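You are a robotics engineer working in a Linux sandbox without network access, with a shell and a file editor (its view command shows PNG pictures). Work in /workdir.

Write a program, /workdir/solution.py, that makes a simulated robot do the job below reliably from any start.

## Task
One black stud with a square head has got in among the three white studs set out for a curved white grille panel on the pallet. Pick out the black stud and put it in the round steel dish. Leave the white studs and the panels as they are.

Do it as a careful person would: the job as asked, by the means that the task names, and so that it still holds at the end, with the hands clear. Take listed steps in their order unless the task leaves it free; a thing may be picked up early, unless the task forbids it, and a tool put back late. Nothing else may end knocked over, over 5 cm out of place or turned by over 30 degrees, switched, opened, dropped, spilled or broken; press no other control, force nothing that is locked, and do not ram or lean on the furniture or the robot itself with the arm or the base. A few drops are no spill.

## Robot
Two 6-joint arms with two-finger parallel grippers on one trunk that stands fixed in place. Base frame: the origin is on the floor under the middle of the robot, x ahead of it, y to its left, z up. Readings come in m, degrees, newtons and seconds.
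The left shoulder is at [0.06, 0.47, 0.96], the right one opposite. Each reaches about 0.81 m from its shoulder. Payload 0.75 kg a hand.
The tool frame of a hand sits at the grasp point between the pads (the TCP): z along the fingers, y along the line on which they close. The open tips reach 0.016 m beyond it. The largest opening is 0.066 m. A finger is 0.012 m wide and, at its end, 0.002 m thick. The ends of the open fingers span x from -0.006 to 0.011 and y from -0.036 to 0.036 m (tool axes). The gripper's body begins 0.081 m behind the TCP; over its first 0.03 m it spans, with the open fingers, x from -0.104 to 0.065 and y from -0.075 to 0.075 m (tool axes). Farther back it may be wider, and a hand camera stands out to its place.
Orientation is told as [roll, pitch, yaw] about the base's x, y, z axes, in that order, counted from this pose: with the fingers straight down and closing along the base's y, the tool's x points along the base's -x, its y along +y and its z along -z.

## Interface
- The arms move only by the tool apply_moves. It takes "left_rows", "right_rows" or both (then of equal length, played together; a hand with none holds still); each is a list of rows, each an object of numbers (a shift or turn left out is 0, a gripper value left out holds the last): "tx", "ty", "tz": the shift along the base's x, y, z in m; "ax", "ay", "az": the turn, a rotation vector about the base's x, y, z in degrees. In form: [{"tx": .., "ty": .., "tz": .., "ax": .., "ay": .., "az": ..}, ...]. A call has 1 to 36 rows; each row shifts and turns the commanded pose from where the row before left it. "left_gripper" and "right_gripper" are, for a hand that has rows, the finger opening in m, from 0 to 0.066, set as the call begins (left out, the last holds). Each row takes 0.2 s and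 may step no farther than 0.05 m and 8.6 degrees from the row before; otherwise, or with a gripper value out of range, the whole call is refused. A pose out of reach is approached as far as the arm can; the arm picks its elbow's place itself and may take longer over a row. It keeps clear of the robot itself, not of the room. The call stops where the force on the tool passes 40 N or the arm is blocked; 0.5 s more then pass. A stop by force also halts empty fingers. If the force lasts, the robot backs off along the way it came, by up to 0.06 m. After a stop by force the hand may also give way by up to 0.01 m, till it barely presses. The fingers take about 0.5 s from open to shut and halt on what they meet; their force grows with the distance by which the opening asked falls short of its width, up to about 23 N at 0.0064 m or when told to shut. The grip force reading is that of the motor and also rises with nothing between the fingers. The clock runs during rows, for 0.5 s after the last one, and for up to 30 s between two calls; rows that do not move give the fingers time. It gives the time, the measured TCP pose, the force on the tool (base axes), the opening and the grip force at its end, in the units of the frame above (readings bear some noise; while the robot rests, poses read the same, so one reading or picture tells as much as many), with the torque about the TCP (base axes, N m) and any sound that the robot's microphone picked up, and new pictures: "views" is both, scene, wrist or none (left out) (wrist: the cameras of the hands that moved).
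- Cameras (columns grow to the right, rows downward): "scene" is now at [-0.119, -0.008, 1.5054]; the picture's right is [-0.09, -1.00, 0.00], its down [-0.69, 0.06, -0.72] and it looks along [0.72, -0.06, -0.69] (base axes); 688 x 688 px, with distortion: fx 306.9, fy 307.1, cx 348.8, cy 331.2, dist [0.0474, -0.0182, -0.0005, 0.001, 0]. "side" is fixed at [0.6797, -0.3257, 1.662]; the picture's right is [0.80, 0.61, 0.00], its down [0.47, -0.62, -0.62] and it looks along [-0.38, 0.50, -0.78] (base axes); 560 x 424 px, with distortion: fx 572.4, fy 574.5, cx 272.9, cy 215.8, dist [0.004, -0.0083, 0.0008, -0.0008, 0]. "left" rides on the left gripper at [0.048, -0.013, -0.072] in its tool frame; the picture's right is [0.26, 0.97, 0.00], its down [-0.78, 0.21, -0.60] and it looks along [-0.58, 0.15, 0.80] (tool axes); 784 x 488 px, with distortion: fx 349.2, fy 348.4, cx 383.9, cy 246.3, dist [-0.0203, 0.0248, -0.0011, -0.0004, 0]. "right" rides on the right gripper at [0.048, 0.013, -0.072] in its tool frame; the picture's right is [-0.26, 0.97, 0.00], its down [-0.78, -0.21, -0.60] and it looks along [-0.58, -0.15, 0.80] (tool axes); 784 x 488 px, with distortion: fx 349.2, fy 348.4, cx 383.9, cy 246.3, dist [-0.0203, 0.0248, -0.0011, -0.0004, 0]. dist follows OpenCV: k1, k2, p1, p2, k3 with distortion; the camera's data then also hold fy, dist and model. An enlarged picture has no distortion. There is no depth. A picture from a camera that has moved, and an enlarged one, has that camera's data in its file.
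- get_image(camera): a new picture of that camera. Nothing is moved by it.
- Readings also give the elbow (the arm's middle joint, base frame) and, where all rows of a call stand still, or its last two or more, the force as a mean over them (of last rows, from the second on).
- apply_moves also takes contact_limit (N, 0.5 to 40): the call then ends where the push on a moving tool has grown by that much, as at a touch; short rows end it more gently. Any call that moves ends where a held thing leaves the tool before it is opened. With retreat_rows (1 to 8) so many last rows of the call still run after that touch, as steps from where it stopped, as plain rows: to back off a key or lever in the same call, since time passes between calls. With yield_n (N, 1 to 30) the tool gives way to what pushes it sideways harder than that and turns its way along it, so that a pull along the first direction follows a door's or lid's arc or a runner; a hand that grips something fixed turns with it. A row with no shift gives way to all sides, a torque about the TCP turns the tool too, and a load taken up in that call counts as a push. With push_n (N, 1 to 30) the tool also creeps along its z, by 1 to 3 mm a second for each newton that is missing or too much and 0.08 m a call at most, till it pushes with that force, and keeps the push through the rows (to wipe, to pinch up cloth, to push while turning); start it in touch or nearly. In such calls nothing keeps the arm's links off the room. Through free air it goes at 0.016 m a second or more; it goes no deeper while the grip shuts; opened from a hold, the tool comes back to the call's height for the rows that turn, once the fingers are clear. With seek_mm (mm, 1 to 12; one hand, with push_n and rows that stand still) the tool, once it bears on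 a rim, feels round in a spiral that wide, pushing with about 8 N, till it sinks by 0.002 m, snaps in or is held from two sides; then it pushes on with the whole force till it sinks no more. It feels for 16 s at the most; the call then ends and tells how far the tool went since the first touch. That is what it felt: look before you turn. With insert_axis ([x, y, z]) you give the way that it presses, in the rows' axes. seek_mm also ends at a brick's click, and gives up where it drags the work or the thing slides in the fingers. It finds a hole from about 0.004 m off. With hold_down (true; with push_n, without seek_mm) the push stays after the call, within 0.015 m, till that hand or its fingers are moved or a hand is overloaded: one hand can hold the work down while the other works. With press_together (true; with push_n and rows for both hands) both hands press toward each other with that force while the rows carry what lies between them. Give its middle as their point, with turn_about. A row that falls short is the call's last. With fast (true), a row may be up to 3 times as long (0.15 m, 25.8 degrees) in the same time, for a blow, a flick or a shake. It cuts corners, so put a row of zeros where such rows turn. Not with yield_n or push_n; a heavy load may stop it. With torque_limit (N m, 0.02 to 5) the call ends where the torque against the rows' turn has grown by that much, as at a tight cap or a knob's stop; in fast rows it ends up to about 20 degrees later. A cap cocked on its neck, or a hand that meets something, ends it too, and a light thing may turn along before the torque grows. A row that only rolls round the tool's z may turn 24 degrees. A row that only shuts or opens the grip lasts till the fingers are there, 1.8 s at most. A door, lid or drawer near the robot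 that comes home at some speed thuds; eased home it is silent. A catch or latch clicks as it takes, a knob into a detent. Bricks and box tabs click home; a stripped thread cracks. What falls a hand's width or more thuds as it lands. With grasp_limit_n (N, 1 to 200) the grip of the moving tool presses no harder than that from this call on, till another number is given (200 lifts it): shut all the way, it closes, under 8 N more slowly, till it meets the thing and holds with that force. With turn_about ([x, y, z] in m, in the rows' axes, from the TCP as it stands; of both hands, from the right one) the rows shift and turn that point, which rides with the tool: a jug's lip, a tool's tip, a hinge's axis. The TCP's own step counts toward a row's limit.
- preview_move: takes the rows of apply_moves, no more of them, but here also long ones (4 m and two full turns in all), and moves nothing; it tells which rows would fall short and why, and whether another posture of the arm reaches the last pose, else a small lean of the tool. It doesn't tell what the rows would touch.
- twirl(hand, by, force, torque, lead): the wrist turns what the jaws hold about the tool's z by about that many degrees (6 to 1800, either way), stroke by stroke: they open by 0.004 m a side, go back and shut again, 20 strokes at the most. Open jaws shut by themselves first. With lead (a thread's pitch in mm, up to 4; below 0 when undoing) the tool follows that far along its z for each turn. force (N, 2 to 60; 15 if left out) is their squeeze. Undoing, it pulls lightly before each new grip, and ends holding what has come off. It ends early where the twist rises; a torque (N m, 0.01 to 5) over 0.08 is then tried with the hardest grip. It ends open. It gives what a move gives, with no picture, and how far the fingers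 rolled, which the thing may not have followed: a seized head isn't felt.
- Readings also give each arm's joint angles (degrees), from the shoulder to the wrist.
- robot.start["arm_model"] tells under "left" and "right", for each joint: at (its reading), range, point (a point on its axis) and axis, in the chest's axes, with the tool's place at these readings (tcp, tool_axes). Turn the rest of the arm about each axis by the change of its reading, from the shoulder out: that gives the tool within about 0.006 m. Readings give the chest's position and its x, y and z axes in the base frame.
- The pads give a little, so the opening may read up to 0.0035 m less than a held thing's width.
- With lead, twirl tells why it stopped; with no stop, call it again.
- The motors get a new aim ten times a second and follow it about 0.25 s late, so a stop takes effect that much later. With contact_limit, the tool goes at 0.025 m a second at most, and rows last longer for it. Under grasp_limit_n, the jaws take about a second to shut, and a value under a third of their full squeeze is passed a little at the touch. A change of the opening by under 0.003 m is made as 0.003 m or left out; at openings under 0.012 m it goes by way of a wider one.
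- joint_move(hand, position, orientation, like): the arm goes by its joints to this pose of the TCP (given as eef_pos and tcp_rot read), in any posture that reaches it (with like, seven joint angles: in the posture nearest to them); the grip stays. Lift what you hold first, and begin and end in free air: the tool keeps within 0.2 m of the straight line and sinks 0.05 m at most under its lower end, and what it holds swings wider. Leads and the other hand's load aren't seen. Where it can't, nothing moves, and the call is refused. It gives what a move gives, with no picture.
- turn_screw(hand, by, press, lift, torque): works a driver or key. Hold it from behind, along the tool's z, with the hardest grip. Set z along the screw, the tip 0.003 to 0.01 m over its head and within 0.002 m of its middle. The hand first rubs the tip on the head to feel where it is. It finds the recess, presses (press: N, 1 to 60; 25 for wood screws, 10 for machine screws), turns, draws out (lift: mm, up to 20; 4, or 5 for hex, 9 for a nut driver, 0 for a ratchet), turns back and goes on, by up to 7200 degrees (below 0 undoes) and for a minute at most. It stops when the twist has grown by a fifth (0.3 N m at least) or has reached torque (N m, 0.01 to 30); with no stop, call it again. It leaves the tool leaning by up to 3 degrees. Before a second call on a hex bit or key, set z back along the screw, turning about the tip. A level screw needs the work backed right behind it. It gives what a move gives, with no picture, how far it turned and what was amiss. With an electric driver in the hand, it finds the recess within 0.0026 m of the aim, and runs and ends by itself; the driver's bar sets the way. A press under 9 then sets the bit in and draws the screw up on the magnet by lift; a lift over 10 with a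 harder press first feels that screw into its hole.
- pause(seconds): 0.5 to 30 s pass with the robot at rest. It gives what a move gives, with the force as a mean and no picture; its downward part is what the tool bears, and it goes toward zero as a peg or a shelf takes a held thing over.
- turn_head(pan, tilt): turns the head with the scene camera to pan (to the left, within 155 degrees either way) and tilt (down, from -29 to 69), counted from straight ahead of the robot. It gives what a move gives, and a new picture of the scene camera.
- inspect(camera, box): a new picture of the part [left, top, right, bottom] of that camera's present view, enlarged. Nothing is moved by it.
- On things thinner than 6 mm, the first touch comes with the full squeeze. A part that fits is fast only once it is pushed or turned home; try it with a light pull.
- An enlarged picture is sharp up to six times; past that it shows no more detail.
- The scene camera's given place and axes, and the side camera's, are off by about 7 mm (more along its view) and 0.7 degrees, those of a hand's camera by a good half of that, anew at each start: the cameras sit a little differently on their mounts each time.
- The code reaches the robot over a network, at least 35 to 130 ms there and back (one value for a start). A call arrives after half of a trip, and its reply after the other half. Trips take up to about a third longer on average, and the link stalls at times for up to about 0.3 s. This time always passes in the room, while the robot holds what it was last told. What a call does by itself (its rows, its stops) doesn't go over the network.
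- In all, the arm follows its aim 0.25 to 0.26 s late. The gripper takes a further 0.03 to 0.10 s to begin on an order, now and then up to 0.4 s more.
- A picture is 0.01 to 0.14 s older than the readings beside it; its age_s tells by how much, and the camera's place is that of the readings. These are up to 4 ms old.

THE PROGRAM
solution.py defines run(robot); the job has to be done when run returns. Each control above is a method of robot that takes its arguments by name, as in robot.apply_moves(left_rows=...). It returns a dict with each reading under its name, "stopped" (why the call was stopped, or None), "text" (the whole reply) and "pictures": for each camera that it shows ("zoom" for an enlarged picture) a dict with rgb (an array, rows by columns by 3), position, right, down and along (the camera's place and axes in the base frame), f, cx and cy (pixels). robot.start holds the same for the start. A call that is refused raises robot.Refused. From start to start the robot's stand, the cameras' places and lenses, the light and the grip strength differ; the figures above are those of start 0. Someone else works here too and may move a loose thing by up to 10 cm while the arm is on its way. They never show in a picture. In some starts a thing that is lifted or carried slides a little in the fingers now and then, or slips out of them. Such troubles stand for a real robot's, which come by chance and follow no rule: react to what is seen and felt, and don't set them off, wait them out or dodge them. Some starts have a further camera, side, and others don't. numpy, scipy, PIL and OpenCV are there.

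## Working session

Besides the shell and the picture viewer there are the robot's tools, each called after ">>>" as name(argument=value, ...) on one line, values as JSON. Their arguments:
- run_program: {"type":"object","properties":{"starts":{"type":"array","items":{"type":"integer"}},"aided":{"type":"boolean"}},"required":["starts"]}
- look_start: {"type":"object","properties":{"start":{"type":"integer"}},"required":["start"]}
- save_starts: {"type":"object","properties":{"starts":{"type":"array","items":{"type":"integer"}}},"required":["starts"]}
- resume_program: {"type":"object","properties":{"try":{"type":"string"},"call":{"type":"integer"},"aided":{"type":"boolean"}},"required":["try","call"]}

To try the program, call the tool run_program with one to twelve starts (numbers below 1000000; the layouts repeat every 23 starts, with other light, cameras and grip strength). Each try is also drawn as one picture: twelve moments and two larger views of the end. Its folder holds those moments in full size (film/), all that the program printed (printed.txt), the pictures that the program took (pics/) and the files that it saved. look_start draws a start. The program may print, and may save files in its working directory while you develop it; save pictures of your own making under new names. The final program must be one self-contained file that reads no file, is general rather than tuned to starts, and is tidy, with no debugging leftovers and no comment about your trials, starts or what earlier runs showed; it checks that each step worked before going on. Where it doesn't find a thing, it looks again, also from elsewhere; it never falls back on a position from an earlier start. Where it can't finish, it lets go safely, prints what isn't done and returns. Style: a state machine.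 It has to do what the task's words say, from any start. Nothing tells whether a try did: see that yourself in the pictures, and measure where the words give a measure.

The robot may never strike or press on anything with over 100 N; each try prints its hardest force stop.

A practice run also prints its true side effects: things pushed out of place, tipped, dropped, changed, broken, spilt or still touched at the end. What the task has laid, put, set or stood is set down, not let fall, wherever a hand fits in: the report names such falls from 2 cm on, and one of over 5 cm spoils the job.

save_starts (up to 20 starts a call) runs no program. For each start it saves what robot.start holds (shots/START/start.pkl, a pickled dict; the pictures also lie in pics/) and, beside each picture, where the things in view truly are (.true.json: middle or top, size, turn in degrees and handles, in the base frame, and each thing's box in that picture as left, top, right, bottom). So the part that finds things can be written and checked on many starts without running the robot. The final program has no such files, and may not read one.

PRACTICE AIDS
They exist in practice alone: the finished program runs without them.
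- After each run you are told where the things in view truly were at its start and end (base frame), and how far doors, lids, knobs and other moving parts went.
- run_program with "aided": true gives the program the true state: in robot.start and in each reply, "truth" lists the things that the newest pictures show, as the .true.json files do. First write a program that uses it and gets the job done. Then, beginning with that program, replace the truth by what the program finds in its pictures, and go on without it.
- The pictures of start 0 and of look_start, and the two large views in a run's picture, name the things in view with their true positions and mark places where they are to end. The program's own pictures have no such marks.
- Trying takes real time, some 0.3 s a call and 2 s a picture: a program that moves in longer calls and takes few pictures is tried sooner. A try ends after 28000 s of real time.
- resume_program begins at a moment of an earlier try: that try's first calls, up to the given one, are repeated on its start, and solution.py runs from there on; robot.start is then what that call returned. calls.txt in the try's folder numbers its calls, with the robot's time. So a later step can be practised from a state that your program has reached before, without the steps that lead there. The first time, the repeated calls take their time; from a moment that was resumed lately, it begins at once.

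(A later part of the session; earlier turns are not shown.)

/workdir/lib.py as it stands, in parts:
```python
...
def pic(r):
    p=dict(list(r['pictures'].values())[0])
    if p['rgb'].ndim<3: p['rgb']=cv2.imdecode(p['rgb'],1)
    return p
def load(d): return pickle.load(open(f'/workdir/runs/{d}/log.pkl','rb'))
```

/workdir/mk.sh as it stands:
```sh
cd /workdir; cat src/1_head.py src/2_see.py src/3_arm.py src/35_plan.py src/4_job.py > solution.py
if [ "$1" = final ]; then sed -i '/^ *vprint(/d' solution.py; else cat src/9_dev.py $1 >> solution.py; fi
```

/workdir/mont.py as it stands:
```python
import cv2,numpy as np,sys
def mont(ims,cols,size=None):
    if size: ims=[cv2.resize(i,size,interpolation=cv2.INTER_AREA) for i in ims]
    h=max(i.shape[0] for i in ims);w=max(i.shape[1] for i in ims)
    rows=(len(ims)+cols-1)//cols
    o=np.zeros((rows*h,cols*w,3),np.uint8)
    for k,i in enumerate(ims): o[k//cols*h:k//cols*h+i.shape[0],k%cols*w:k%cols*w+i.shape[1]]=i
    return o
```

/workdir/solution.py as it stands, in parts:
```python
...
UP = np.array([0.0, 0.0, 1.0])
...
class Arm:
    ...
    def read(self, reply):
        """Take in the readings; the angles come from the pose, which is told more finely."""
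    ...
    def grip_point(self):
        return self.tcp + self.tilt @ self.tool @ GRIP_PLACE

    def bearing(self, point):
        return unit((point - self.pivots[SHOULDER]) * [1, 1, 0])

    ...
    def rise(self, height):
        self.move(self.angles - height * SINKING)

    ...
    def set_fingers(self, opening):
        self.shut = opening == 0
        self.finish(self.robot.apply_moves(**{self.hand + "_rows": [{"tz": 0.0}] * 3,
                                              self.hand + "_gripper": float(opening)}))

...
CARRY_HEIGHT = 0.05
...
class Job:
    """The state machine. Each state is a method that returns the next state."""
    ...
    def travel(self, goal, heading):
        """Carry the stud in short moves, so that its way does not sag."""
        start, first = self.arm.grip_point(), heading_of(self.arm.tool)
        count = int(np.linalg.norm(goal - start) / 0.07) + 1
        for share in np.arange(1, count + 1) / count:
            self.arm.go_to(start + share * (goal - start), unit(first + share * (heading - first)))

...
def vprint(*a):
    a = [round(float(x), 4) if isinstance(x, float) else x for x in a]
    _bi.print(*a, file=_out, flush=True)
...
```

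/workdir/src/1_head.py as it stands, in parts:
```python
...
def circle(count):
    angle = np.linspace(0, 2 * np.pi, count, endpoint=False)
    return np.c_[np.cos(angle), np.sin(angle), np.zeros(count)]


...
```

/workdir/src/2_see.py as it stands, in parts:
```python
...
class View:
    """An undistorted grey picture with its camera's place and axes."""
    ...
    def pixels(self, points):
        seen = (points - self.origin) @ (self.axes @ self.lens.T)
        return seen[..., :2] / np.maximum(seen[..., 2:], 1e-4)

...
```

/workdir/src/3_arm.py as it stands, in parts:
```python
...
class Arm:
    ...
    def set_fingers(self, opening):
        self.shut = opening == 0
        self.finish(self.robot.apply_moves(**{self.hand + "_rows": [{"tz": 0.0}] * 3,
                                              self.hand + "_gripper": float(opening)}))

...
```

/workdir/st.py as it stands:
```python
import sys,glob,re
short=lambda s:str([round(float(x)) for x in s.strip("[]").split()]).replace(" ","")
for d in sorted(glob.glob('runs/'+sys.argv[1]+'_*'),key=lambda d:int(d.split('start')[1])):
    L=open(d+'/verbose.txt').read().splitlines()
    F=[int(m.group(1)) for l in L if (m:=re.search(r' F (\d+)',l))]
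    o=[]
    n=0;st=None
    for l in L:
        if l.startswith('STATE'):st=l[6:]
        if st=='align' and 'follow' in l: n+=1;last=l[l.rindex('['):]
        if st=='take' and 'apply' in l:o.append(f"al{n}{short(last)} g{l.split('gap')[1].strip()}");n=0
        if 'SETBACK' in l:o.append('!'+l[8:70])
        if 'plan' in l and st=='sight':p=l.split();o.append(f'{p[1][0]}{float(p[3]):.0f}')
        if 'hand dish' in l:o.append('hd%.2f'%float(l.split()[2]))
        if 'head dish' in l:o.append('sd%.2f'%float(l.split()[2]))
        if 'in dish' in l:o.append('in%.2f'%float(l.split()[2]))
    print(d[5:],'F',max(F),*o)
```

>>> run_program(starts=[21,30,31,32,33,34,35,36], aided=true)

```text
start 21: the program ran to its end; ended at 58 s after 52 calls; force stops 1, the hardest at 40 N; side effects: none; picture: runs/017_start21/film.png
truly, at the start (base frame, m): grille stud middle [0.663, -0.003, 0.974], turned -90.0 degrees; steel parts dish middle [0.48, 0.03, 0.941], turned -90.0 degrees; left-hand grille panel middle [0.608, 0.029, 0.953], turned -90.0 degrees
truly, at the end (base frame, m): grille stud middle [0.492, 0.035, 0.943], turned -125.0 degrees; steel parts dish middle [0.48, 0.03, 0.941], turned -90.0 degrees
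Setback in carry: stopped (left hand): the force on the tool passed its limit at 40 N (the readings are from after the stop); the commanded pose is now the measured one
Done: the black stud is in the dish.

start 30: the program ran to its end; ended at 53 s after 51 calls; force stops 1, the hardest at 40 N; side effects: none; picture: runs/017_start30/film.png
truly, at the start (base frame, m): grille stud middle [0.663, 0.047, 0.974], turned -90.0 degrees; steel parts dish middle [0.48, 0.08, 0.941], turned -90.0 degrees; left-hand grille panel middle [0.608, 0.079, 0.953], turned -90.0 degrees
truly, at the end (base frame, m): grille stud middle [0.491, 0.076, 0.943], turned -116.0 degrees; steel parts dish middle [0.48, 0.08, 0.941], turned -90.0 degrees
Setback in lift: stopped (left hand): the force on the tool passed its limit at 40 N (the readings are from after the stop); the commanded pose is now the measured one
Done: the black stud is in the dish.

start 31: the program ran to its end; ended at 57 s after 50 calls; force stops 0; side effects: none; picture: runs/017_start31/film.png
truly, at the start (base frame, m): grille stud middle [0.663, -0.003, 0.974], turned -90.0 degrees; steel parts dish middle [0.48, 0.03, 0.941], turned -90.0 degrees; left-hand grille panel middle [0.608, 0.029, 0.953], turned -90.0 degrees
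truly, at the end (base frame, m): grille stud middle [0.486, 0.034, 0.943], turned -46.0 degrees; steel parts dish middle [0.48, 0.03, 0.941], turned -90.0 degrees
Done: the black stud is in the dish.

start 32: the program ran to its end; ended at 50 s after 45 calls; force stops 0; side effects: none; picture: runs/017_start32/film.png
truly, at the start (base frame, m): grille stud middle [0.613, -0.003, 0.974], turned -90.0 degrees; steel parts dish middle [0.43, 0.03, 0.941], turned -90.0 degrees; left-hand grille panel middle [0.558, 0.029, 0.953], turned -90.0 degrees; grille stud middle [0.651, -0.027, 0.974], turned -90.0 degrees; grille stud middle [0.654, 0.029, 0.974], turned -90.0 degrees; grille stud middle [0.653, 0.001, 0.974], turned -90.0 degrees
truly, at the end (base frame, m): grille stud middle [0.442, 0.025, 0.943], turned -140.0 degrees; steel parts dish middle [0.43, 0.03, 0.941], turned -90.0 degrees
Done: the black stud is in the dish.

start 33: the program ran to its end; ended at 54 s after 49 calls; force stops 0; side effects: none; picture: runs/017_start33/film.png
truly, at the start (base frame, m): grille stud middle [0.663, 0.047, 0.974], turned -90.0 degrees; steel parts dish middle [0.48, 0.08, 0.941], turned -90.0 degrees; left-hand grille panel middle [0.608, 0.079, 0.953], turned -90.0 degrees; grille stud middle [0.704, 0.079, 0.974], turned -90.0 degrees
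truly, at the end (base frame, m): grille stud middle [0.48, 0.078, 0.943], turned -138.0 degrees; steel parts dish middle [0.48, 0.08, 0.941], turned -90.0 degrees
Done: the black stud is in the dish.

start 34: the program ran to its end; ended at 50 s after 45 calls; force stops 0; side effects: none; picture: runs/017_start34/film.png
truly, at the start (base frame, m): grille stud middle [0.663, -0.003, 0.974], turned -90.0 degrees; steel parts dish middle [0.48, 0.03, 0.941], turned -90.0 degrees; left-hand grille panel middle [0.608, 0.029, 0.953], turned -90.0 degrees
truly, at the end (base frame, m): grille stud middle [0.485, 0.032, 0.943], turned -52.0 degrees; steel parts dish middle [0.48, 0.03, 0.941], turned -90.0 degrees
Done: the black stud is in the dish.

start 35: the program ran to its end; ended at 49 s after 46 calls; force stops 0; side effects: none; picture: runs/017_start35/film.png
truly, at the start (base frame, m): grille stud middle [0.613, -0.003, 0.974], turned -90.0 degrees; steel parts dish middle [0.43, 0.03, 0.941], turned -90.0 degrees; left-hand grille panel middle [0.558, 0.029, 0.953], turned -90.0 degrees; grille stud middle [0.651, -0.027, 0.974], turned -90.0 degrees; grille stud middle [0.653, 0.001, 0.974], turned -90.0 degrees; grille stud middle [0.654, 0.029, 0.974], turned -90.0 degrees
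truly, at the end (base frame, m): grille stud middle [0.437, 0.031, 0.943], turned -40.0 degrees; steel parts dish middle [0.43, 0.03, 0.941], turned -90.0 degrees
Done: the black stud is in the dish.

start 36: the program ran to its end; ended at 53 s after 50 calls; force stops 0; side effects: none; picture: runs/017_start36/film.png
truly, at the start (base frame, m): grille stud middle [0.663, 0.047, 0.974], turned -90.0 degrees; steel parts dish middle [0.48, 0.08, 0.941], turned -90.0 degrees; left-hand grille panel middle [0.608, 0.079, 0.953], turned -90.0 degrees; grille stud middle [0.704, 0.079, 0.974], turned -90.0 degrees; grille stud middle [0.703, 0.051, 0.974], turned -90.0 degrees
truly, at the end (base frame, m): grille stud middle [0.48, 0.088, 0.943], turned -127.0 degrees; steel parts dish middle [0.48, 0.08, 0.941], turned -90.0 degrees
Done: the black stud is in the dish.
```

```bash
cd /workdir && python st.py 017; cut -c1-190 runs/017_start21/verbose.txt | grep -v truth | sed -n '14,90p'
```

```text
017_start21 F 33 in0.88 l-38 al2[-2,2,-2] g0.0252 sd0.55 !carry: stopped (left hand): the force on the tool passed its l sd0.56 sd0.53 sd0.48 in0.26
017_start30 F 35 in0.74 l-15 al2[-3,1,-2] g0.0182 !lift: stopped (left hand): the force on the tool passed its li sd0.60 sd0.60 sd0.53 in0.19
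017_start31 F 36 in0.84 r28 al2[-4,0,-2] g0.0184 sd0.61 sd0.57 sd0.49 in0.17
017_start32 F 36 in0.79 l-20 al1[-2,0,-1] g0.0182 sd0.56 sd0.57 sd0.49 in0.18
017_start33 F 32 in0.76 l-16 al1[-3,-1,-1] g0.018 sd0.59 sd0.57 sd0.53 in0.17
017_start34 F 32 in0.84 r28 al1[0,-2,1] g0.0241 sd0.59 sd0.54 sd0.47 in0.20
017_start35 F 31 in0.93 r21 al1[0,1,0] g0.0179 sd0.64 sd0.58 sd0.51 in0.14
017_start36 F 30 in0.78 l-25 al2[3,-1,0] g0.018 sd0.57 sd0.53 sd0.48 in0.22
    12 joint l t 22.6 [0.6244, 0.0416, 1.0311] [37.2, 50.3, 0.0, 27.8, -0.1, 54.9, 0.1] F 31 gap 0.0392 
STATE sight
  look 1 [ 1.9122  4.2049 -0.6122] 19 [0.904  1.5483 0.    ] 0.9683
  sight <0.76 [ 0.6574 -0.0044  0.9873] standing [ 0.  0. -3.]>
  plan left 2.7768 -38.4627 30.3174 0.0391
STATE approach
    15 joint l t 24.9 [0.629, 0.0186, 1.039] [38.4, 51.6, 0.0, 27.0, -0.1, 48.1, -0.2] F 13 gap 0.0392 
  look 2 [ 1.0678  4.0492 -1.1906] 19 [0.8213 1.5567 0.    ] 0.97
  follow <0.70 [ 0.6571 -0.0034  0.989 ] standing [ 0.  0. -1.]> [13.987   0.3553 53.0502]
    18 joint l t 26.6 [0.6397, 0.0102, 1.0178] [38.5, 53.8, 0.0, 28.3, -0.2, 42.1, -0.1] F 11 gap 0.0392 
  look 3 [ 0.2233  3.9027 -1.769 ] 12 [0.6403 1.6599 0.    ] 0.9706
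  follow <0.71 [ 0.6558 -0.0015  0.9896] standing [ 0.  0. 15.]> [ 8.1737  0.9646 26.6522]
STATE align
    21 joint l t 28.4 [0.6525, 0.0005, 0.9885] [38.5, 57.8, 0.0, 28.1, -0.5, 35.2, 0.0] F 33 gap 0.0392 
  look 4 [-0.5848  3.9534 -2.1099] False [0.6403 1.6599 0.    ] 0.9706
  follow <0.81 [ 0.6564 -0.0007  0.9893] standing [ 0.  0. -4.]> [-5.7125  1.4955 -3.2617]
    24 joint l t 30.3 [0.6531, -0.0006, 0.9918] [38.4, 57.8, 0.0, 27.7, 0.0, 34.9, -0.4] F 30 gap 0.0392 
  look 5 [ 0.2233  4.0042 -1.769 ] False [0.6403 1.6599 0.    ] 0.9706
  follow <0.64 [ 0.6565 -0.0004  0.9889] standing [0. 0. 2.]> [-1.9109  2.3051 -2.2933]
STATE take
    27 apply l t 32.5 [0.6527, -0.0, 0.994] [38.4, 57.5, 0.0, 27.8, 0.0, 35.0, -0.7] F 5 gap 0.0252 
STATE lift
    28 joint l t 33.3 [0.6512, 0.0012, 1.0332] [38.4, 55.1, 0.0, 26.8, 0.1, 35.4, -0.9] F 9 gap 0.0252 
STATE carry
  head dish 0.5468 [0.4901 0.0392 0.9362]
    30 joint l t 34.6 [0.6511, 0.0016, 1.0357] [38.4, 54.5, 0.0, 27.8, -0.1, 34.7, -0.6] F 1 gap 0.0252 stopped (left hand): the force on the tool passed its limit at 40 N (the readings are 
SETBACK carry: stopped (left hand): the force on the tool passed its limit at 40 N (the readings are from after the stop); the commanded pose is now the measured one
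STATE recover
STATE lift
    31 joint l t 35.4 [0.6522, 0.0034, 1.0409] [38.4, 54.1, 0.0, 27.9, -1.0, 34.4, 0.2] F 32 gap 0.0252 
STATE carry
  head dish 0.555 [0.4891 0.0372 0.9362]
    33 joint l t 37.3 [0.5951, 0.0125, 1.0363] [40.6, 49.9, 0.0, 27.2, -0.2, 56.9, -0.5] F 21 gap 0.0252 
    34 joint l t 38.5 [0.5348, 0.0209, 1.0345] [43.5, 47.4, 0.0, 26.1, -0.3, 74.9, -0.7] F 20 gap 0.0252 
    35 joint l t 39.5 [0.4752, 0.031, 1.0264] [46.8, 46.4, 0.0, 25.6, -0.5, 90.3, -0.1] F 10 gap 0.0252 
  head dish 0.5341 [0.4891 0.0362 0.9362]
STATE lower
    37 joint l t 40.9 [0.4788, 0.0279, 0.9835] [46.8, 49.4, 0.0, 27.7, -0.7, 88.5, -0.3] F 27 gap 0.0252 
    38 joint l t 41.7 [0.4789, 0.0277, 0.9765] [46.8, 50.5, 0.0, 26.9, -0.7, 89.0, -0.4] F 33 gap 0.0252 
    39 joint l t 42.5 [0.4788, 0.0279, 0.9715] [46.8, 50.6, 0.0, 27.5, -0.7, 88.7, -0.4] F 31 gap 0.0252 
    40 joint l t 43.3 [0.4782, 0.0281, 0.9676] [46.8, 50.7, 0.0, 28.0, -0.7, 88.4, -0.4] F 32 gap 0.0252 
    41 joint l t 44.1 [0.4784, 0.0278, 0.9655] [46.8, 50.9, 0.0, 28.1, -0.7, 88.3, -0.4] F 17 gap 0.0252 
    42 joint l t 45.0 [0.4792, 0.0271, 0.9642] [46.8, 50.9, 0.0, 28.4, -0.7, 87.8, -0.4] F 31 gap 0.0248 
    43 joint l t 45.8 [0.4788, 0.0275, 0.9642] [46.8, 51.3, 0.0, 27.5, -0.7, 88.6, -0.4] F 14 gap 0.0248 
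    44 joint l t 46.6 [0.4799, 0.0272, 0.9637] [46.8, 51.4, 0.0, 27.6, -0.7, 88.3, -0.4] F 31 gap 0.0248 
  head dish 0.4828 [0.4901 0.0372 0.9362]
STATE clear_view
    46 apply l t 48.5 [0.4784, 0.0282, 0.9582] [46.8, 51.9, 0.0, 27.5, -0.8, 88.8, -0.4] F 2 gap 0.0388 
    47 joint l t 49.5 [0.4771, 0.0296, 1.0487] [46.9, 44.2, 0.0, 26.1, -0.9, 88.5, -0.4] F 30 gap 0.0388 
    48 joint l t 51.4 [0.2424, 0.2795, 1.5148] [46.4, -11.7, 0.0, 25.3, -0.2, 88.6, -0.2] F 23 gap 0.0388 
    49 joint l t 52.9 [0.3713, 0.4134, 1.3768] [10.3, -10.5, 0.0, 44.5, 0.1, 99.6, -0.1] F 6 gap 0.0388 
STATE find_dish
  dish 0.5698 [0.4891 0.0362 0.9362]
  in dish 0.26140282
```

```bash
cd /workdir && cut -c1-190 runs/017_start30/verbose.txt | grep -v truth | sed -n '/STATE take/,$p'
```

```text
STATE take
    27 apply l t 28.9 [0.6591, 0.0547, 0.9825] [39.3, 55.6, 0.0, 29.7, -23.5, 47.1, 34.4] F 32 gap 0.0182 
STATE lift
    28 joint l t 29.8 [0.6583, 0.0553, 0.9963] [39.3, 54.5, 0.0, 29.7, -23.5, 47.3, 34.5] F 29 gap 0.0182 stopped (left hand): the force on the tool passed its limit at 40 N (the readings ar
SETBACK lift: stopped (left hand): the force on the tool passed its limit at 40 N (the readings are from after the stop); the commanded pose is now the measured one
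STATE recover
STATE lift
    29 joint l t 30.6 [0.6576, 0.056, 1.0205] [39.3, 52.7, 0.0, 29.5, -23.5, 47.3, 34.5] F 14 gap 0.0182 
STATE carry
  head dish 0.6043 [0.4787 0.0926 0.9654]
    31 joint l t 32.2 [0.6003, 0.0646, 1.0209] [38.7, 48.4, 0.0, 28.9, -6.7, 66.2, 16.5] F 7 gap 0.018 
    32 joint l t 33.3 [0.5439, 0.0763, 1.0218] [38.8, 46.7, 0.0, 27.1, 1.2, 83.6, 6.4] F 10 gap 0.018 
    33 joint l t 34.4 [0.4845, 0.0812, 1.0201] [41.1, 45.5, 0.0, 27.2, 3.9, 97.7, 0.0] F 35 gap 0.018 
  head dish 0.6038 [0.4777 0.0916 0.9654]
STATE lower
    35 joint l t 35.7 [0.4869, 0.0811, 0.9774] [41.1, 49.1, 0.0, 28.4, 3.5, 97.1, -0.4] F 9 gap 0.018 
    36 joint l t 36.5 [0.4873, 0.0821, 0.9706] [41.1, 49.1, 0.0, 29.7, 3.3, 96.3, -0.4] F 4 gap 0.018 
    37 joint l t 37.3 [0.4869, 0.0824, 0.9645] [41.1, 50.2, 0.0, 28.7, 3.3, 97.2, -0.4] F 29 gap 0.018 
    38 joint l t 38.0 [0.487, 0.0824, 0.9594] [41.1, 50.3, 0.0, 29.7, 3.3, 96.5, -0.4] F 9 gap 0.018 
    39 joint l t 38.9 [0.4869, 0.0824, 0.9579] [41.1, 50.3, 0.0, 29.9, 3.3, 96.3, -0.4] F 13 gap 0.018 
    40 joint l t 39.6 [0.4869, 0.0825, 0.9571] [41.1, 51.0, 0.0, 28.6, 3.3, 97.2, -0.4] F 32 gap 0.018 
    41 joint l t 40.4 [0.487, 0.0825, 0.9569] [41.1, 51.0, 0.0, 28.6, 3.3, 97.2, -0.4] F 21 gap 0.018 
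    42 joint l t 41.2 [0.487, 0.0825, 0.957] [41.1, 50.8, 0.0, 29.1, 3.3, 96.9, -0.4] F 25 gap 0.018 
    43 joint l t 42.0 [0.487, 0.0826, 0.9568] [41.1, 50.5, 0.0, 29.8, 3.3, 96.4, -0.4] F 35 gap 0.018 
  head dish 0.5332 [0.4787 0.0906 0.9654]
STATE clear_view
    45 apply l t 43.7 [0.4866, 0.0831, 0.9511] [41.0, 51.0, 0.0, 29.8, 3.4, 96.6, -0.4] F 31 gap 0.036 
    46 joint l t 44.8 [0.4848, 0.0836, 1.0307] [41.0, 43.6, 0.0, 28.9, 3.6, 96.5, -0.6] F 10 gap 0.036 
    47 joint l t 46.6 [0.2516, 0.2861, 1.4747] [40.9, -11.4, 0.0, 27.6, 3.9, 97.3, -1.0] F 10 gap 0.036 
    48 joint l t 48.0 [0.3727, 0.4153, 1.373] [9.8, -10.4, 0.0, 45.0, 0.1, 99.8, -0.3] F 12 gap 0.036 
STATE find_dish
  dish 0.5977 [0.4777 0.0936 0.9654]
  in dish 0.19351642
```

View /workdir/runs/017_start21/film.png

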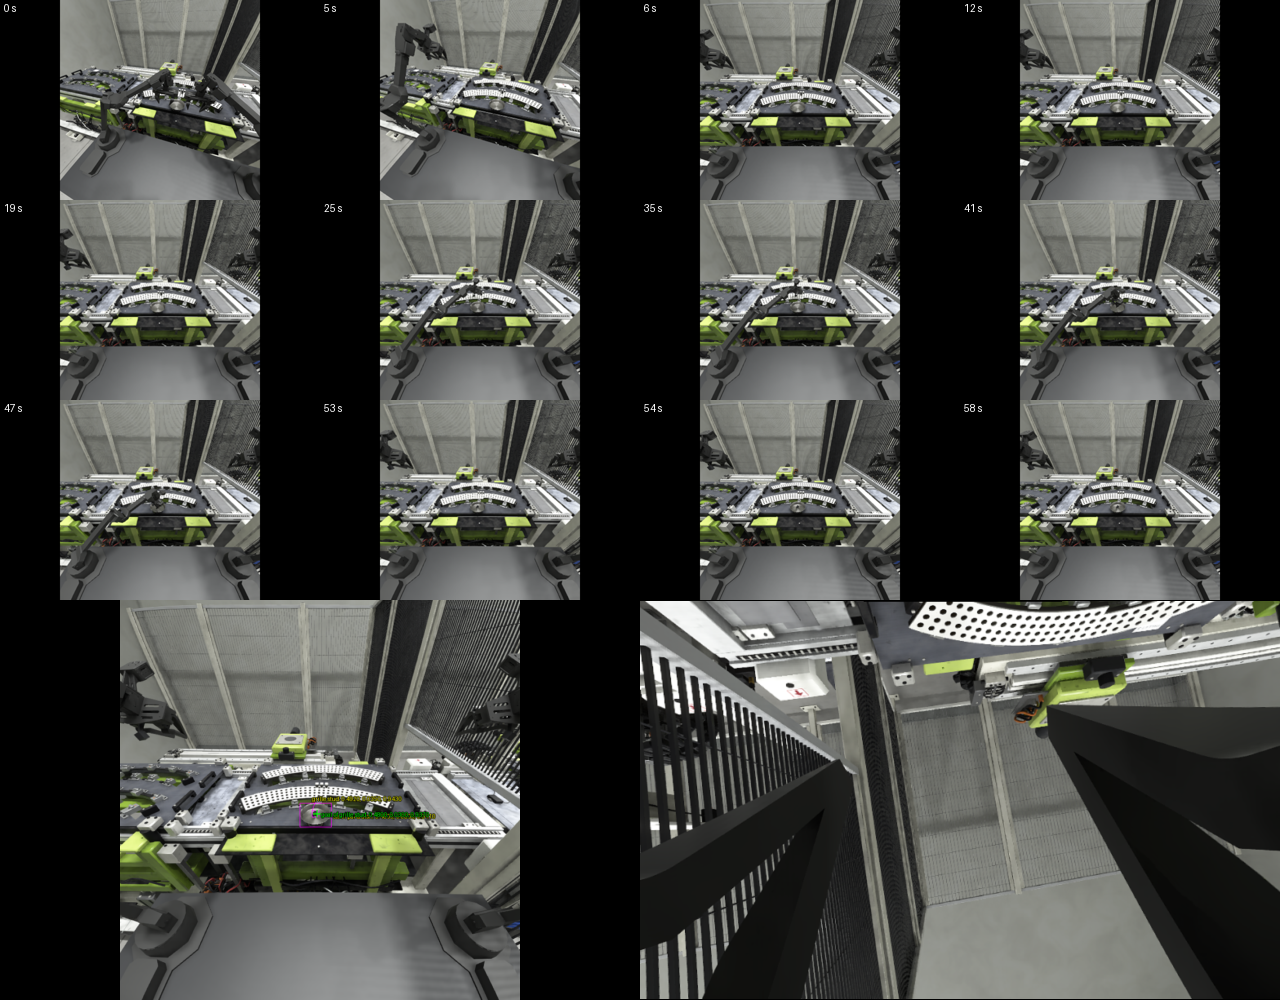

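```bash
cd /workdir && cat > src/h_drop.py <<'EOF'

# ---- dev harness: let go of the stud somewhere, once
_carry = Job.carry
def carry(self):
    if getattr(self, '_dropped', False):
        return _carry(self)
    self._dropped = True
    rng = np.random.default_rng(int(abs(self.robot.start['pictures']['scene']['position'][0]) * 1e7 + abs(self.robot.start['pictures']['scene']['f']) * 1e3))
    start = self.arm.grip_point()
    goal = self.dish + self.offset + CARRY_HEIGHT * UP
    kind = KINDS[rng.integers(len(KINDS))]
    if kind == 'way':
        share = rng.uniform(0, 0.65)
        spot = start + share * (goal - start)
    elif kind == 'panel':
        spot = start + [rng.uniform(-0.02, 0.0), rng.uniform(-0.09, 0.09), -0.018]
    elif kind == 'pallet':
        spot = goal + [rng.uniform(-0.02, 0.03), rng.choice([-1, 1]) * rng.uniform(0.11, 0.14), -0.04]
        self.travel(np.r_[spot[:2], start[2]], self.arm.bearing(spot))
    vprint('HARNESS', kind, spot)
    print('harness', kind, spot)
    self.travel(spot, self.arm.bearing(spot))
    self.arm.set_fingers(0.04)
    self.arm.rise(0.03)
    self.arm.set_fingers(0.0)
Job.carry = carry
KINDS = ['way', 'way', 'panel', 'pallet']
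EOF
sh mk.sh src/h_drop.py; python -c "import ast;ast.parse(open('solution.py').read())"
```

```text
(no output)
```

>>> run_program(starts=[30,31,32,33,34,35,36,37,38,39], aided=true)

```text
start 30: the program ran to its end; ended at 53 s after 50 calls; force stops 1, the hardest at 40 N; side effects: none; picture: runs/018_start30/film.png
truly, at the start (base frame, m): grille stud middle [0.663, 0.047, 0.974], turned -90.0 degrees; steel parts dish middle [0.48, 0.08, 0.941], turned -90.0 degrees; left-hand grille panel middle [0.608, 0.079, 0.953], turned -90.0 degrees
truly, at the end (base frame, m): grille stud middle [0.492, 0.072, 0.943], turned -133.0 degrees; steel parts dish middle [0.48, 0.08, 0.941], turned -90.0 degrees
harness way [0.6571 0.0557 1.0093]
Setback in carry: stopped (left hand): the force on the tool passed its limit at 40 N (the readings are from after the stop); the commanded pose is now the measured one
Done: the black stud is in the dish.

start 31: the program ran to its end; ended at 80 s after 56 calls; force stops 0; side effects: grille stud was let fall 4 cm into its place; picture: runs/018_start31/film.png
truly, at the start (base frame, m): grille stud middle [0.663, -0.003, 0.974], turned -90.0 degrees; steel parts dish middle [0.48, 0.03, 0.941], turned -90.0 degrees; left-hand grille panel middle [0.608, 0.029, 0.953], turned -90.0 degrees
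truly, at the end (base frame, m): grille stud middle [0.555, -0.038, 0.929], turned -100.0 degrees; steel parts dish middle [0.48, 0.03, 0.941], turned -90.0 degrees
harness pallet [ 0.4921 -0.0788  0.9769]
Setback in carry: the fingers hold nothing
Not done: the black stud was not found, and is not in the dish.

start 32: the program ran to its end; ended at 274 s after 149 calls; force stops 0; side effects: none; picture: runs/018_start32/film.png
truly, at the start (base frame, m): grille stud middle [0.613, -0.003, 0.974], turned -90.0 degrees; steel parts dish middle [0.43, 0.03, 0.941], turned -90.0 degrees; left-hand grille panel middle [0.558, 0.029, 0.953], turned -90.0 degrees; grille stud middle [0.651, -0.027, 0.974], turned -90.0 degrees; grille stud middle [0.654, 0.029, 0.974], turned -90.0 degrees; grille stud middle [0.653, 0.001, 0.974], turned -90.0 degrees
truly, at the end (base frame, m): grille stud middle [0.483, 0.133, 0.934], turned -173.0 degrees; steel parts dish middle [0.43, 0.03, 0.941], turned -90.0 degrees
harness pallet [0.4581 0.1549 0.971 ]
Setback in carry: the fingers hold nothing
Setback in reach: no hand can get at the stud
Setback in sight: the hand camera does not see the stud
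Setback in reach: no hand can get at the stud
Setback in reach: no hand can get at the stud
Setback in reach: no hand can get at the stud
Setback in reach: no hand can get at the stud
Setback in reach: no hand can get at the stud
Not done: the black stud is not in the dish, after many attempts.

start 33: the program ran to its end; ended at 84 s after 75 calls; force stops 0; side effects: none; picture: runs/018_start33/film.png
truly, at the start (base frame, m): grille stud middle [0.663, 0.047, 0.974], turned -90.0 degrees; steel parts dish middle [0.48, 0.08, 0.941], turned -90.0 degrees; left-hand grille panel middle [0.608, 0.079, 0.953], turned -90.0 degrees; grille stud middle [0.704, 0.079, 0.974], turned -90.0 degrees
truly, at the end (base frame, m): grille stud middle [0.485, 0.081, 0.943], turned -133.0 degrees; steel parts dish middle [0.48, 0.08, 0.941], turned -90.0 degrees
harness way [0.6179 0.0487 1.0148]
Setback in carry: the fingers hold nothing
Done: the black stud is in the dish.

start 34: the program ran to its end; ended at 78 s after 54 calls; force stops 0; side effects: black stud on the floor; picture: runs/018_start34/film.png
truly, at the start (base frame, m): grille stud middle [0.663, -0.003, 0.974], turned -90.0 degrees; steel parts dish middle [0.48, 0.03, 0.941], turned -90.0 degrees; left-hand grille panel middle [0.608, 0.029, 0.953], turned -90.0 degrees
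truly, at the end (base frame, m): grille stud middle [0.133, -0.687, 0.009], turned 71.0 degrees; steel parts dish middle [0.48, 0.03, 0.941], turned -90.0 degrees
harness way [0.5594 0.0111 1.0145]
Setback in carry: the fingers hold nothing
Not done: the black stud was not found, and is not in the dish.

start 35: the program ran to its end; ended at 392 s after 253 calls; force stops 0; side effects: black stud was dropped, not set down; grille stud was let fall 7 cm into its place; picture: runs/018_start35/film.png
truly, at the start (base frame, m): grille stud middle [0.613, -0.003, 0.974], turned -90.0 degrees; steel parts dish middle [0.43, 0.03, 0.941], turned -90.0 degrees; left-hand grille panel middle [0.558, 0.029, 0.953], turned -90.0 degrees; grille stud middle [0.651, -0.027, 0.974], turned -90.0 degrees; grille stud middle [0.653, 0.001, 0.974], turned -90.0 degrees; grille stud middle [0.654, 0.029, 0.974], turned -90.0 degrees
truly, at the end (base frame, m): grille stud middle [0.458, -0.068, 0.929], turned -74.0 degrees; steel parts dish middle [0.43, 0.03, 0.941], turned -90.0 degrees
harness way [0.5401 0.0162 1.014 ]
Setback in carry: the fingers hold nothing
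Setback in sight: the hand camera does not see the stud
Setback in sight: the hand camera does not see the stud
Setback in sight: the hand camera does not see the stud
Setback in sight: the hand camera does not see the stud
Setback in sight: the hand camera does not see the stud
Setback in sight: the hand camera does not see the stud
Setback in sight: the hand camera does not see the stud
Not done: the black stud is not in the dish, after many attempts.

start 36: the program ran to its end; ended at 78 s after 53 calls; force stops 0; side effects: black stud was dropped, not set down; grille stud was let fall 8 cm into its place; picture: runs/018_start36/film.png
truly, at the start (base frame, m): grille stud middle [0.663, 0.047, 0.974], turned -90.0 degrees; steel parts dish middle [0.48, 0.08, 0.941], turned -90.0 degrees; left-hand grille panel middle [0.608, 0.079, 0.953], turned -90.0 degrees; grille stud middle [0.704, 0.079, 0.974], turned -90.0 degrees; grille stud middle [0.703, 0.051, 0.974], turned -90.0 degrees
truly, at the end (base frame, m): grille stud middle [0.555, 0.113, 0.932], turned -122.0 degrees; steel parts dish middle [0.48, 0.08, 0.941], turned -90.0 degrees
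harness way [0.6356 0.0589 1.0083]
Setback in carry: the fingers hold nothing
Not done: the black stud was not found, and is not in the dish.

start 37: the program ran to its end; ended at 115 s after 95 calls; force stops 0; side effects: none; picture: runs/018_start37/film.png
truly, at the start (base frame, m): grille stud middle [0.663, -0.003, 0.974], turned -90.0 degrees; steel parts dish middle [0.48, 0.03, 0.941], turned -90.0 degrees; left-hand grille panel middle [0.608, 0.029, 0.953], turned -90.0 degrees
truly, at the end (base frame, m): grille stud middle [0.475, 0.028, 0.943], turned 37.0 degrees; steel parts dish middle [0.48, 0.03, 0.941], turned -90.0 degrees
harness way [0.5938 0.0074 1.0087]
Setback in carry: the fingers hold nothing
Setback in approach: the stud is no longer where it was
Done: the black stud is in the dish.

start 38: the program ran to its end; ended at 259 s after 127 calls; force stops 0; side effects: black stud was dropped, not set down; grille stud was let fall 5 cm into its place; picture: runs/018_start38/film.png
truly, at the start (base frame, m): grille stud middle [0.613, -0.003, 0.974], turned -90.0 degrees; steel parts dish middle [0.43, 0.03, 0.941], turned -90.0 degrees; left-hand grille panel middle [0.558, 0.029, 0.953], turned -90.0 degrees; grille stud middle [0.651, -0.027, 0.974], turned -90.0 degrees; grille stud middle [0.653, 0.001, 0.974], turned -90.0 degrees; grille stud middle [0.654, 0.029, 0.974], turned -90.0 degrees
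truly, at the end (base frame, m): grille stud middle [0.5, -0.021, 0.929], turned -15.0 degrees; steel parts dish middle [0.43, 0.03, 0.941], turned -90.0 degrees
harness way [ 0.5824 -0.0013  1.015 ]
Setback in carry: the fingers hold nothing
Setback in reach: no hand can get at the stud
Setback in reach: no hand can get at the stud
Setback in reach: no hand can get at the stud
Setback in reach: no hand can get at the stud
Setback in reach: no hand can get at the stud
Setback in reach: no hand can get at the stud
Setback in reach: no hand can get at the stud
Not done: the black stud is not in the dish, after many attempts.

start 39: the program ran to its end; ended at 180 s after 126 calls; force stops 0; side effects: none; picture: runs/018_start39/film.png
truly, at the start (base frame, m): grille stud middle [0.663, 0.047, 0.974], turned -90.0 degrees; steel parts dish middle [0.48, 0.08, 0.941], turned -90.0 degrees; left-hand grille panel middle [0.608, 0.079, 0.953], turned -90.0 degrees
truly, at the end (base frame, m): grille stud middle [0.486, 0.078, 0.943], turned -57.0 degrees; steel parts dish middle [0.48, 0.08, 0.941], turned -90.0 degrees
harness panel [0.6499 0.0925 1.0008]
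Setback in carry: the fingers hold nothing
Setback in reach: no hand can get at the stud
Setback in sight: the hand camera does not see the stud
Done: the black stud is in the dish.
```

```bash
cd /workdir && cat lib.py; cat show.py; for s in 31 32 35 36 38 39 37; do echo == $s; sed -n '/HARNESS/,$p' runs/018_start$s/verbose.txt | grep -E 'studs|sight|truth|plan|SETB|look' | cut -c1-150 | head -9; done
```

```text
import pickle,glob,time
exec(open('/workdir/src/1_head.py').read()+open('/workdir/src/2_see.py').read())
from mont import mont
from common import rot_of
np.set_printoptions(suppress=True,linewidth=220)
def draw_stud(v,st,size=240,g=.6):
    im=cv2.cvtColor((255*np.clip(np.nan_to_num(v.grey,nan=128)/255,0,1)**g).astype(np.uint8),cv2.COLOR_GRAY2BGR)
    u=v.pixels(st.head);k=size/(v.lens[0,0]*.06/np.linalg.norm(st.head-v.origin))
    A=np.array([[k,0,size/2-k*u[0]],[0,k,size/2-k*u[1]]]);im=cv2.warpAffine(im,A,(size,size))
    for s in posed_solids(st.rest,st.pose):
        h=cv2.convexHull(np.float32((v.pixels(s+st.head)-u)*k+size/2))
        cv2.polylines(im,[np.int32(h*16)],True,(0,0,255),1,cv2.LINE_AA,4)
    cv2.putText(im,f'{st.score:.2f} {st.rest.name} {np.round(st.pose).astype(int)}',(2,12),0,.45,(0,200,255));return im

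def pic(r):
    p=dict(list(r['pictures'].values())[0])
    if p['rgb'].ndim<3: p['rgb']=cv2.imdecode(p['rgb'],1)
    return p
def load(d): return pickle.load(open(f'/workdir/runs/{d}/log.pkl','rb'))
import sys,glob
from mont import *
pat=sys.argv[1];cols=int(sys.argv[2]);w=int(sys.argv[3]);g=float(sys.argv[4]) if len(sys.argv)>4 else 1
fs=sorted(sum([glob.glob(p) for p in pat.split(',')],[]))
ims=[]
for f in fs:
    i=cv2.imread(f);i=cv2.resize(i,(w,int(w*i.shape[0]/i.shape[1])),interpolation=cv2.INTER_AREA);i=(255*(i/255)**g).astype(np.uint8)
    cv2.putText(i,f.split('/')[1][:14]+' '+f.split('/')[-1][:-4],(3,14),0,.45,(0,255,255));ims.append(i)
cv2.imwrite('m1.png',mont(ims,cols))
== 31
      truth [('grille', [0.499, -0.08, 0.975], 45, -51.0), ('steel ', [0.48, 0.03, 0.941], 0, -90.0)]
      truth [('grille', [0.555, -0.038, 0.929], 90, -100.0), ('steel ', [0.48, 0.03, 0.941], 0, -90.0)]
SETBACK carry: the fingers hold nothing
  studs <-0.08 [ 0.6888 -0.0264  0.9755] tilted [ 67.5 107.  301. ]>
  studs <-0.44 [0.6891 0.0011 0.9755] tilted [ 22.5  63.  162.5]>
  studs <-0.05 [0.7085 0.1507 0.9755] tilted [ 45. 155. 301.]>
  studs <0.03 [ 0.6497 -0.2824  0.9755] tilted [-14.  98. 301.]>
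  studs <-0.09 [ 0.6886 -0.0236  0.9755] tilted [ 19.5  83.  110.5]>
  studs <0.32 [0.6092 0.4221 0.9755] tilted [ 56.  160.   81.5]>
== 32
      truth [('grille', [0.457, 0.161, 0.956], 54, -133.0), ('steel ', [0.43, 0.03, 0.941], 0, -90.0)]
      truth [('grille', [0.483, 0.133, 0.934], 180, -173.0), ('steel ', [0.43, 0.03, 0.941], 0, -90.0)]
SETBACK carry: the fingers hold nothing
  studs <0.09 [0.6531 0.1633 0.9735] tilted [25.5 98.  58. ]>
  studs <0.08 [0.6517 0.1585 0.9735] tilted [ 22.5  63.  149.5]>
  studs <0.09 [0.6505 0.1572 0.9735] tilted [ 67.5  64.  231.5]>
  studs <0.11 [ 0.553  -0.3609  0.9735] tilted [ 51.  55. 222.]>
  studs <0.45 [ 0.9472 -0.1089  0.9735] tilted [ 64.5 115.  310. ]>
SETBACK reach: no hand can get at the stud
== 35
      truth [('grille', [0.53, -0.001, 1.022], 13, -41.0), ('steel ', [0.43, 0.03, 0.941], 0, -90.0)]
      truth [('grille', [0.458, -0.068, 0.929], 90, -74.0), ('steel ', [0.43, 0.03, 0.941], 0, -90.0)]
SETBACK carry: the fingers hold nothing
  studs <0.05 [ 0.6461 -0.0944  0.9704] tilted [ 67.5  67.  211. ]>
  studs <-0.09 [0.6413 0.0032 0.9789] standing [0. 0. 2.]>
  studs <-0.05 [0.6457 0.1566 0.9704] tilted [ 11.5 132.   31. ]>
  studs <0.13 [ 0.5625 -0.3311  0.9704] tilted [ 67.5  66.  189.5]>
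  studs <0.01 [ 0.6497 -0.072   0.9704] tilted [ 22.5 129.   28.5]>
  studs <0.37 [0.5514 0.4301 0.9704] tilted [ 67.5 160.   95. ]>
== 36
      truth [('grille', [0.629, 0.057, 1.014], 7, -130.0), ('steel ', [0.48, 0.08, 0.941], 0, -90.0)]
      truth [('grille', [0.555, 0.113, 0.932], 64, -122.0), ('steel ', [0.48, 0.08, 0.941], 0, -90.0)]
SETBACK carry: the fingers hold nothing
  studs <0.04 [0.6938 0.0603 0.9875] tilted [ 59.5 100.  286.5]>
  studs <-0.67 [ 0.6774 -0.073   0.996 ] standing [ 0.  0. -3.]>
  studs <0.09 [0.6938 0.2686 0.9875] tilted [ 30.5 135.   67.5]>
  studs <0.06 [ 0.6077 -0.3102  0.9875] tilted [ 22.5 100.    8.5]>
  studs <0.38 [ 0.9964 -0.0762  0.9875] tilted [ 25.5  75.  106. ]>
  studs <-0.04 [0.6853 0.2864 0.9875] tilted [  0.   50.  199.5]>
== 38
      truth [('grille', [0.58, 0.005, 1.016], 6, -136.0), ('steel ', [0.43, 0.03, 0.941], 0, -90.0)]
      truth [('grille', [0.5, -0.021, 0.929], 90, -15.0), ('steel ', [0.43, 0.03, 0.941], 0, -90.0)]
SETBACK carry: the fingers hold nothing
  studs <0.07 [ 0.6572 -0.0891  0.9641] tilted [ 25.5 117.   32.5]>
  studs <-0.07 [ 0.652  -0.0209  0.9641] tilted [ 37.  53. 182.]>
  studs <0.10 [0.6548 0.1683 0.9641] tilted [30.5 95.  64. ]>
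  studs <0.08 [ 0.5806 -0.326   0.9641] tilted [22. 98. 14.]>
  studs <0.46 [ 0.9608 -0.1021  0.9641] tilted [ 45.5  52.  118.5]>
SETBACK reach: no hand can get at the stud
== 39
      truth [('grille', [0.652, 0.094, 0.999], 8, -90.0), ('steel ', [0.48, 0.08, 0.941], 0, -90.0)]
      truth [('grille', [0.464, 0.208, 0.93], 85, 24.0), ('steel ', [0.48, 0.08, 0.941], 0, -90.0)]
      truth [('grille', [0.463, 0.209, 0.929], 90, 17.0), ('steel ', [0.48, 0.08, 0.941], 0, -90.0)]
SETBACK carry: the fingers hold nothing
  studs <0.08 [ 0.7107 -0.038   0.968 ] tilted [ 56.   58.  241.5]>
  studs <-0.65 [ 0.6811 -0.061   0.9765] standing [ 0.  0. -8.]>
  studs <0.09 [0.7054 0.2181 0.968 ] tilted [ 40.  147.  186.5]>
  studs <0.03 [ 0.6752 -0.1788  0.968 ] tilted [  0.   93.  160.5]>
  studs <0.43 [ 1.0037 -0.0595  0.968 ] tilted [ 22.5  72.  128.5]>
== 37
      truth [('grille', [0.628, 0.004, 1.006], 15, -60.0), ('steel ', [0.48, 0.03, 0.941], 0, -90.0)]
      truth [('grille', [0.593, 0.007, 1.009], 23, -49.0), ('steel ', [0.48, 0.03, 0.941], 0, -90.0)]
      truth [('grille', [0.616, 0.031, 0.969], 90, 180.0), ('steel ', [0.48, 0.03, 0.941], 0, -90.0)]
SETBACK carry: the fingers hold nothing
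  studs <0.81 [0.6021 0.03   0.9751] lying [ 0. 90. 85.]>
  plan left 5.3464 -8.1244 38.4533 0.0437
STATE sight
  look 1 [4.9347 2.3138 2.7609] 33 [-0.47    2.3731  0.    ] 0.9657
  sight <0.79 [0.6118 0.0282 0.975 ] lying [ 0. 90. 85.]>
```

```bash
cd /workdir && cat > t1.py <<'EOF'
from lib import *
ims=[]
for s in (31,32,35,36,38,39):
    L=load(f'018_start{s}')
    # truth after drop
    k=[i for i,(n,a,r) in enumerate(L) if n=='apply_moves' and r.get('left_finger_gap',1)<.004 or n=='apply_moves' and r.get('right_finger_gap',1)<.004][0]
    zs=[(i,r) for i,(n,a,r) in enumerate(L) if n=='inspect' and a['camera']=='scene' and i>k]
    tr=[t for i,r in zs[:3] for t in r.get('truth',[]) if t['name'].startswith('grille stud')][0]
    c=np.array(tr['centre'])
    for i,r in zs[:3][1:2]+zs[:3][:1]:
        p=pic(r);v=View(p);u=v.pixels(c)
        im=np.ascontiguousarray(p['rgb'][...,::-1]);im=(255*(im/255)**.6).astype(np.uint8)
        kk=400/(v.lens[0,0]*.35/np.linalg.norm(c-v.origin))
        A=np.array([[kk,0,200-kk*u[0]],[0,kk,150-kk*u[1]]]);im=cv2.warpAffine(im,A,(400,300))
        cv2.circle(im,(200,150),30,(0,0,255),1);cv2.putText(im,f'{s} {c}',(2,12),0,.45,(0,200,255));ims.append(im)
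cv2.imwrite('m1.png',mont(ims,4))
EOF
python t1.py
```

```text
(no output)
```

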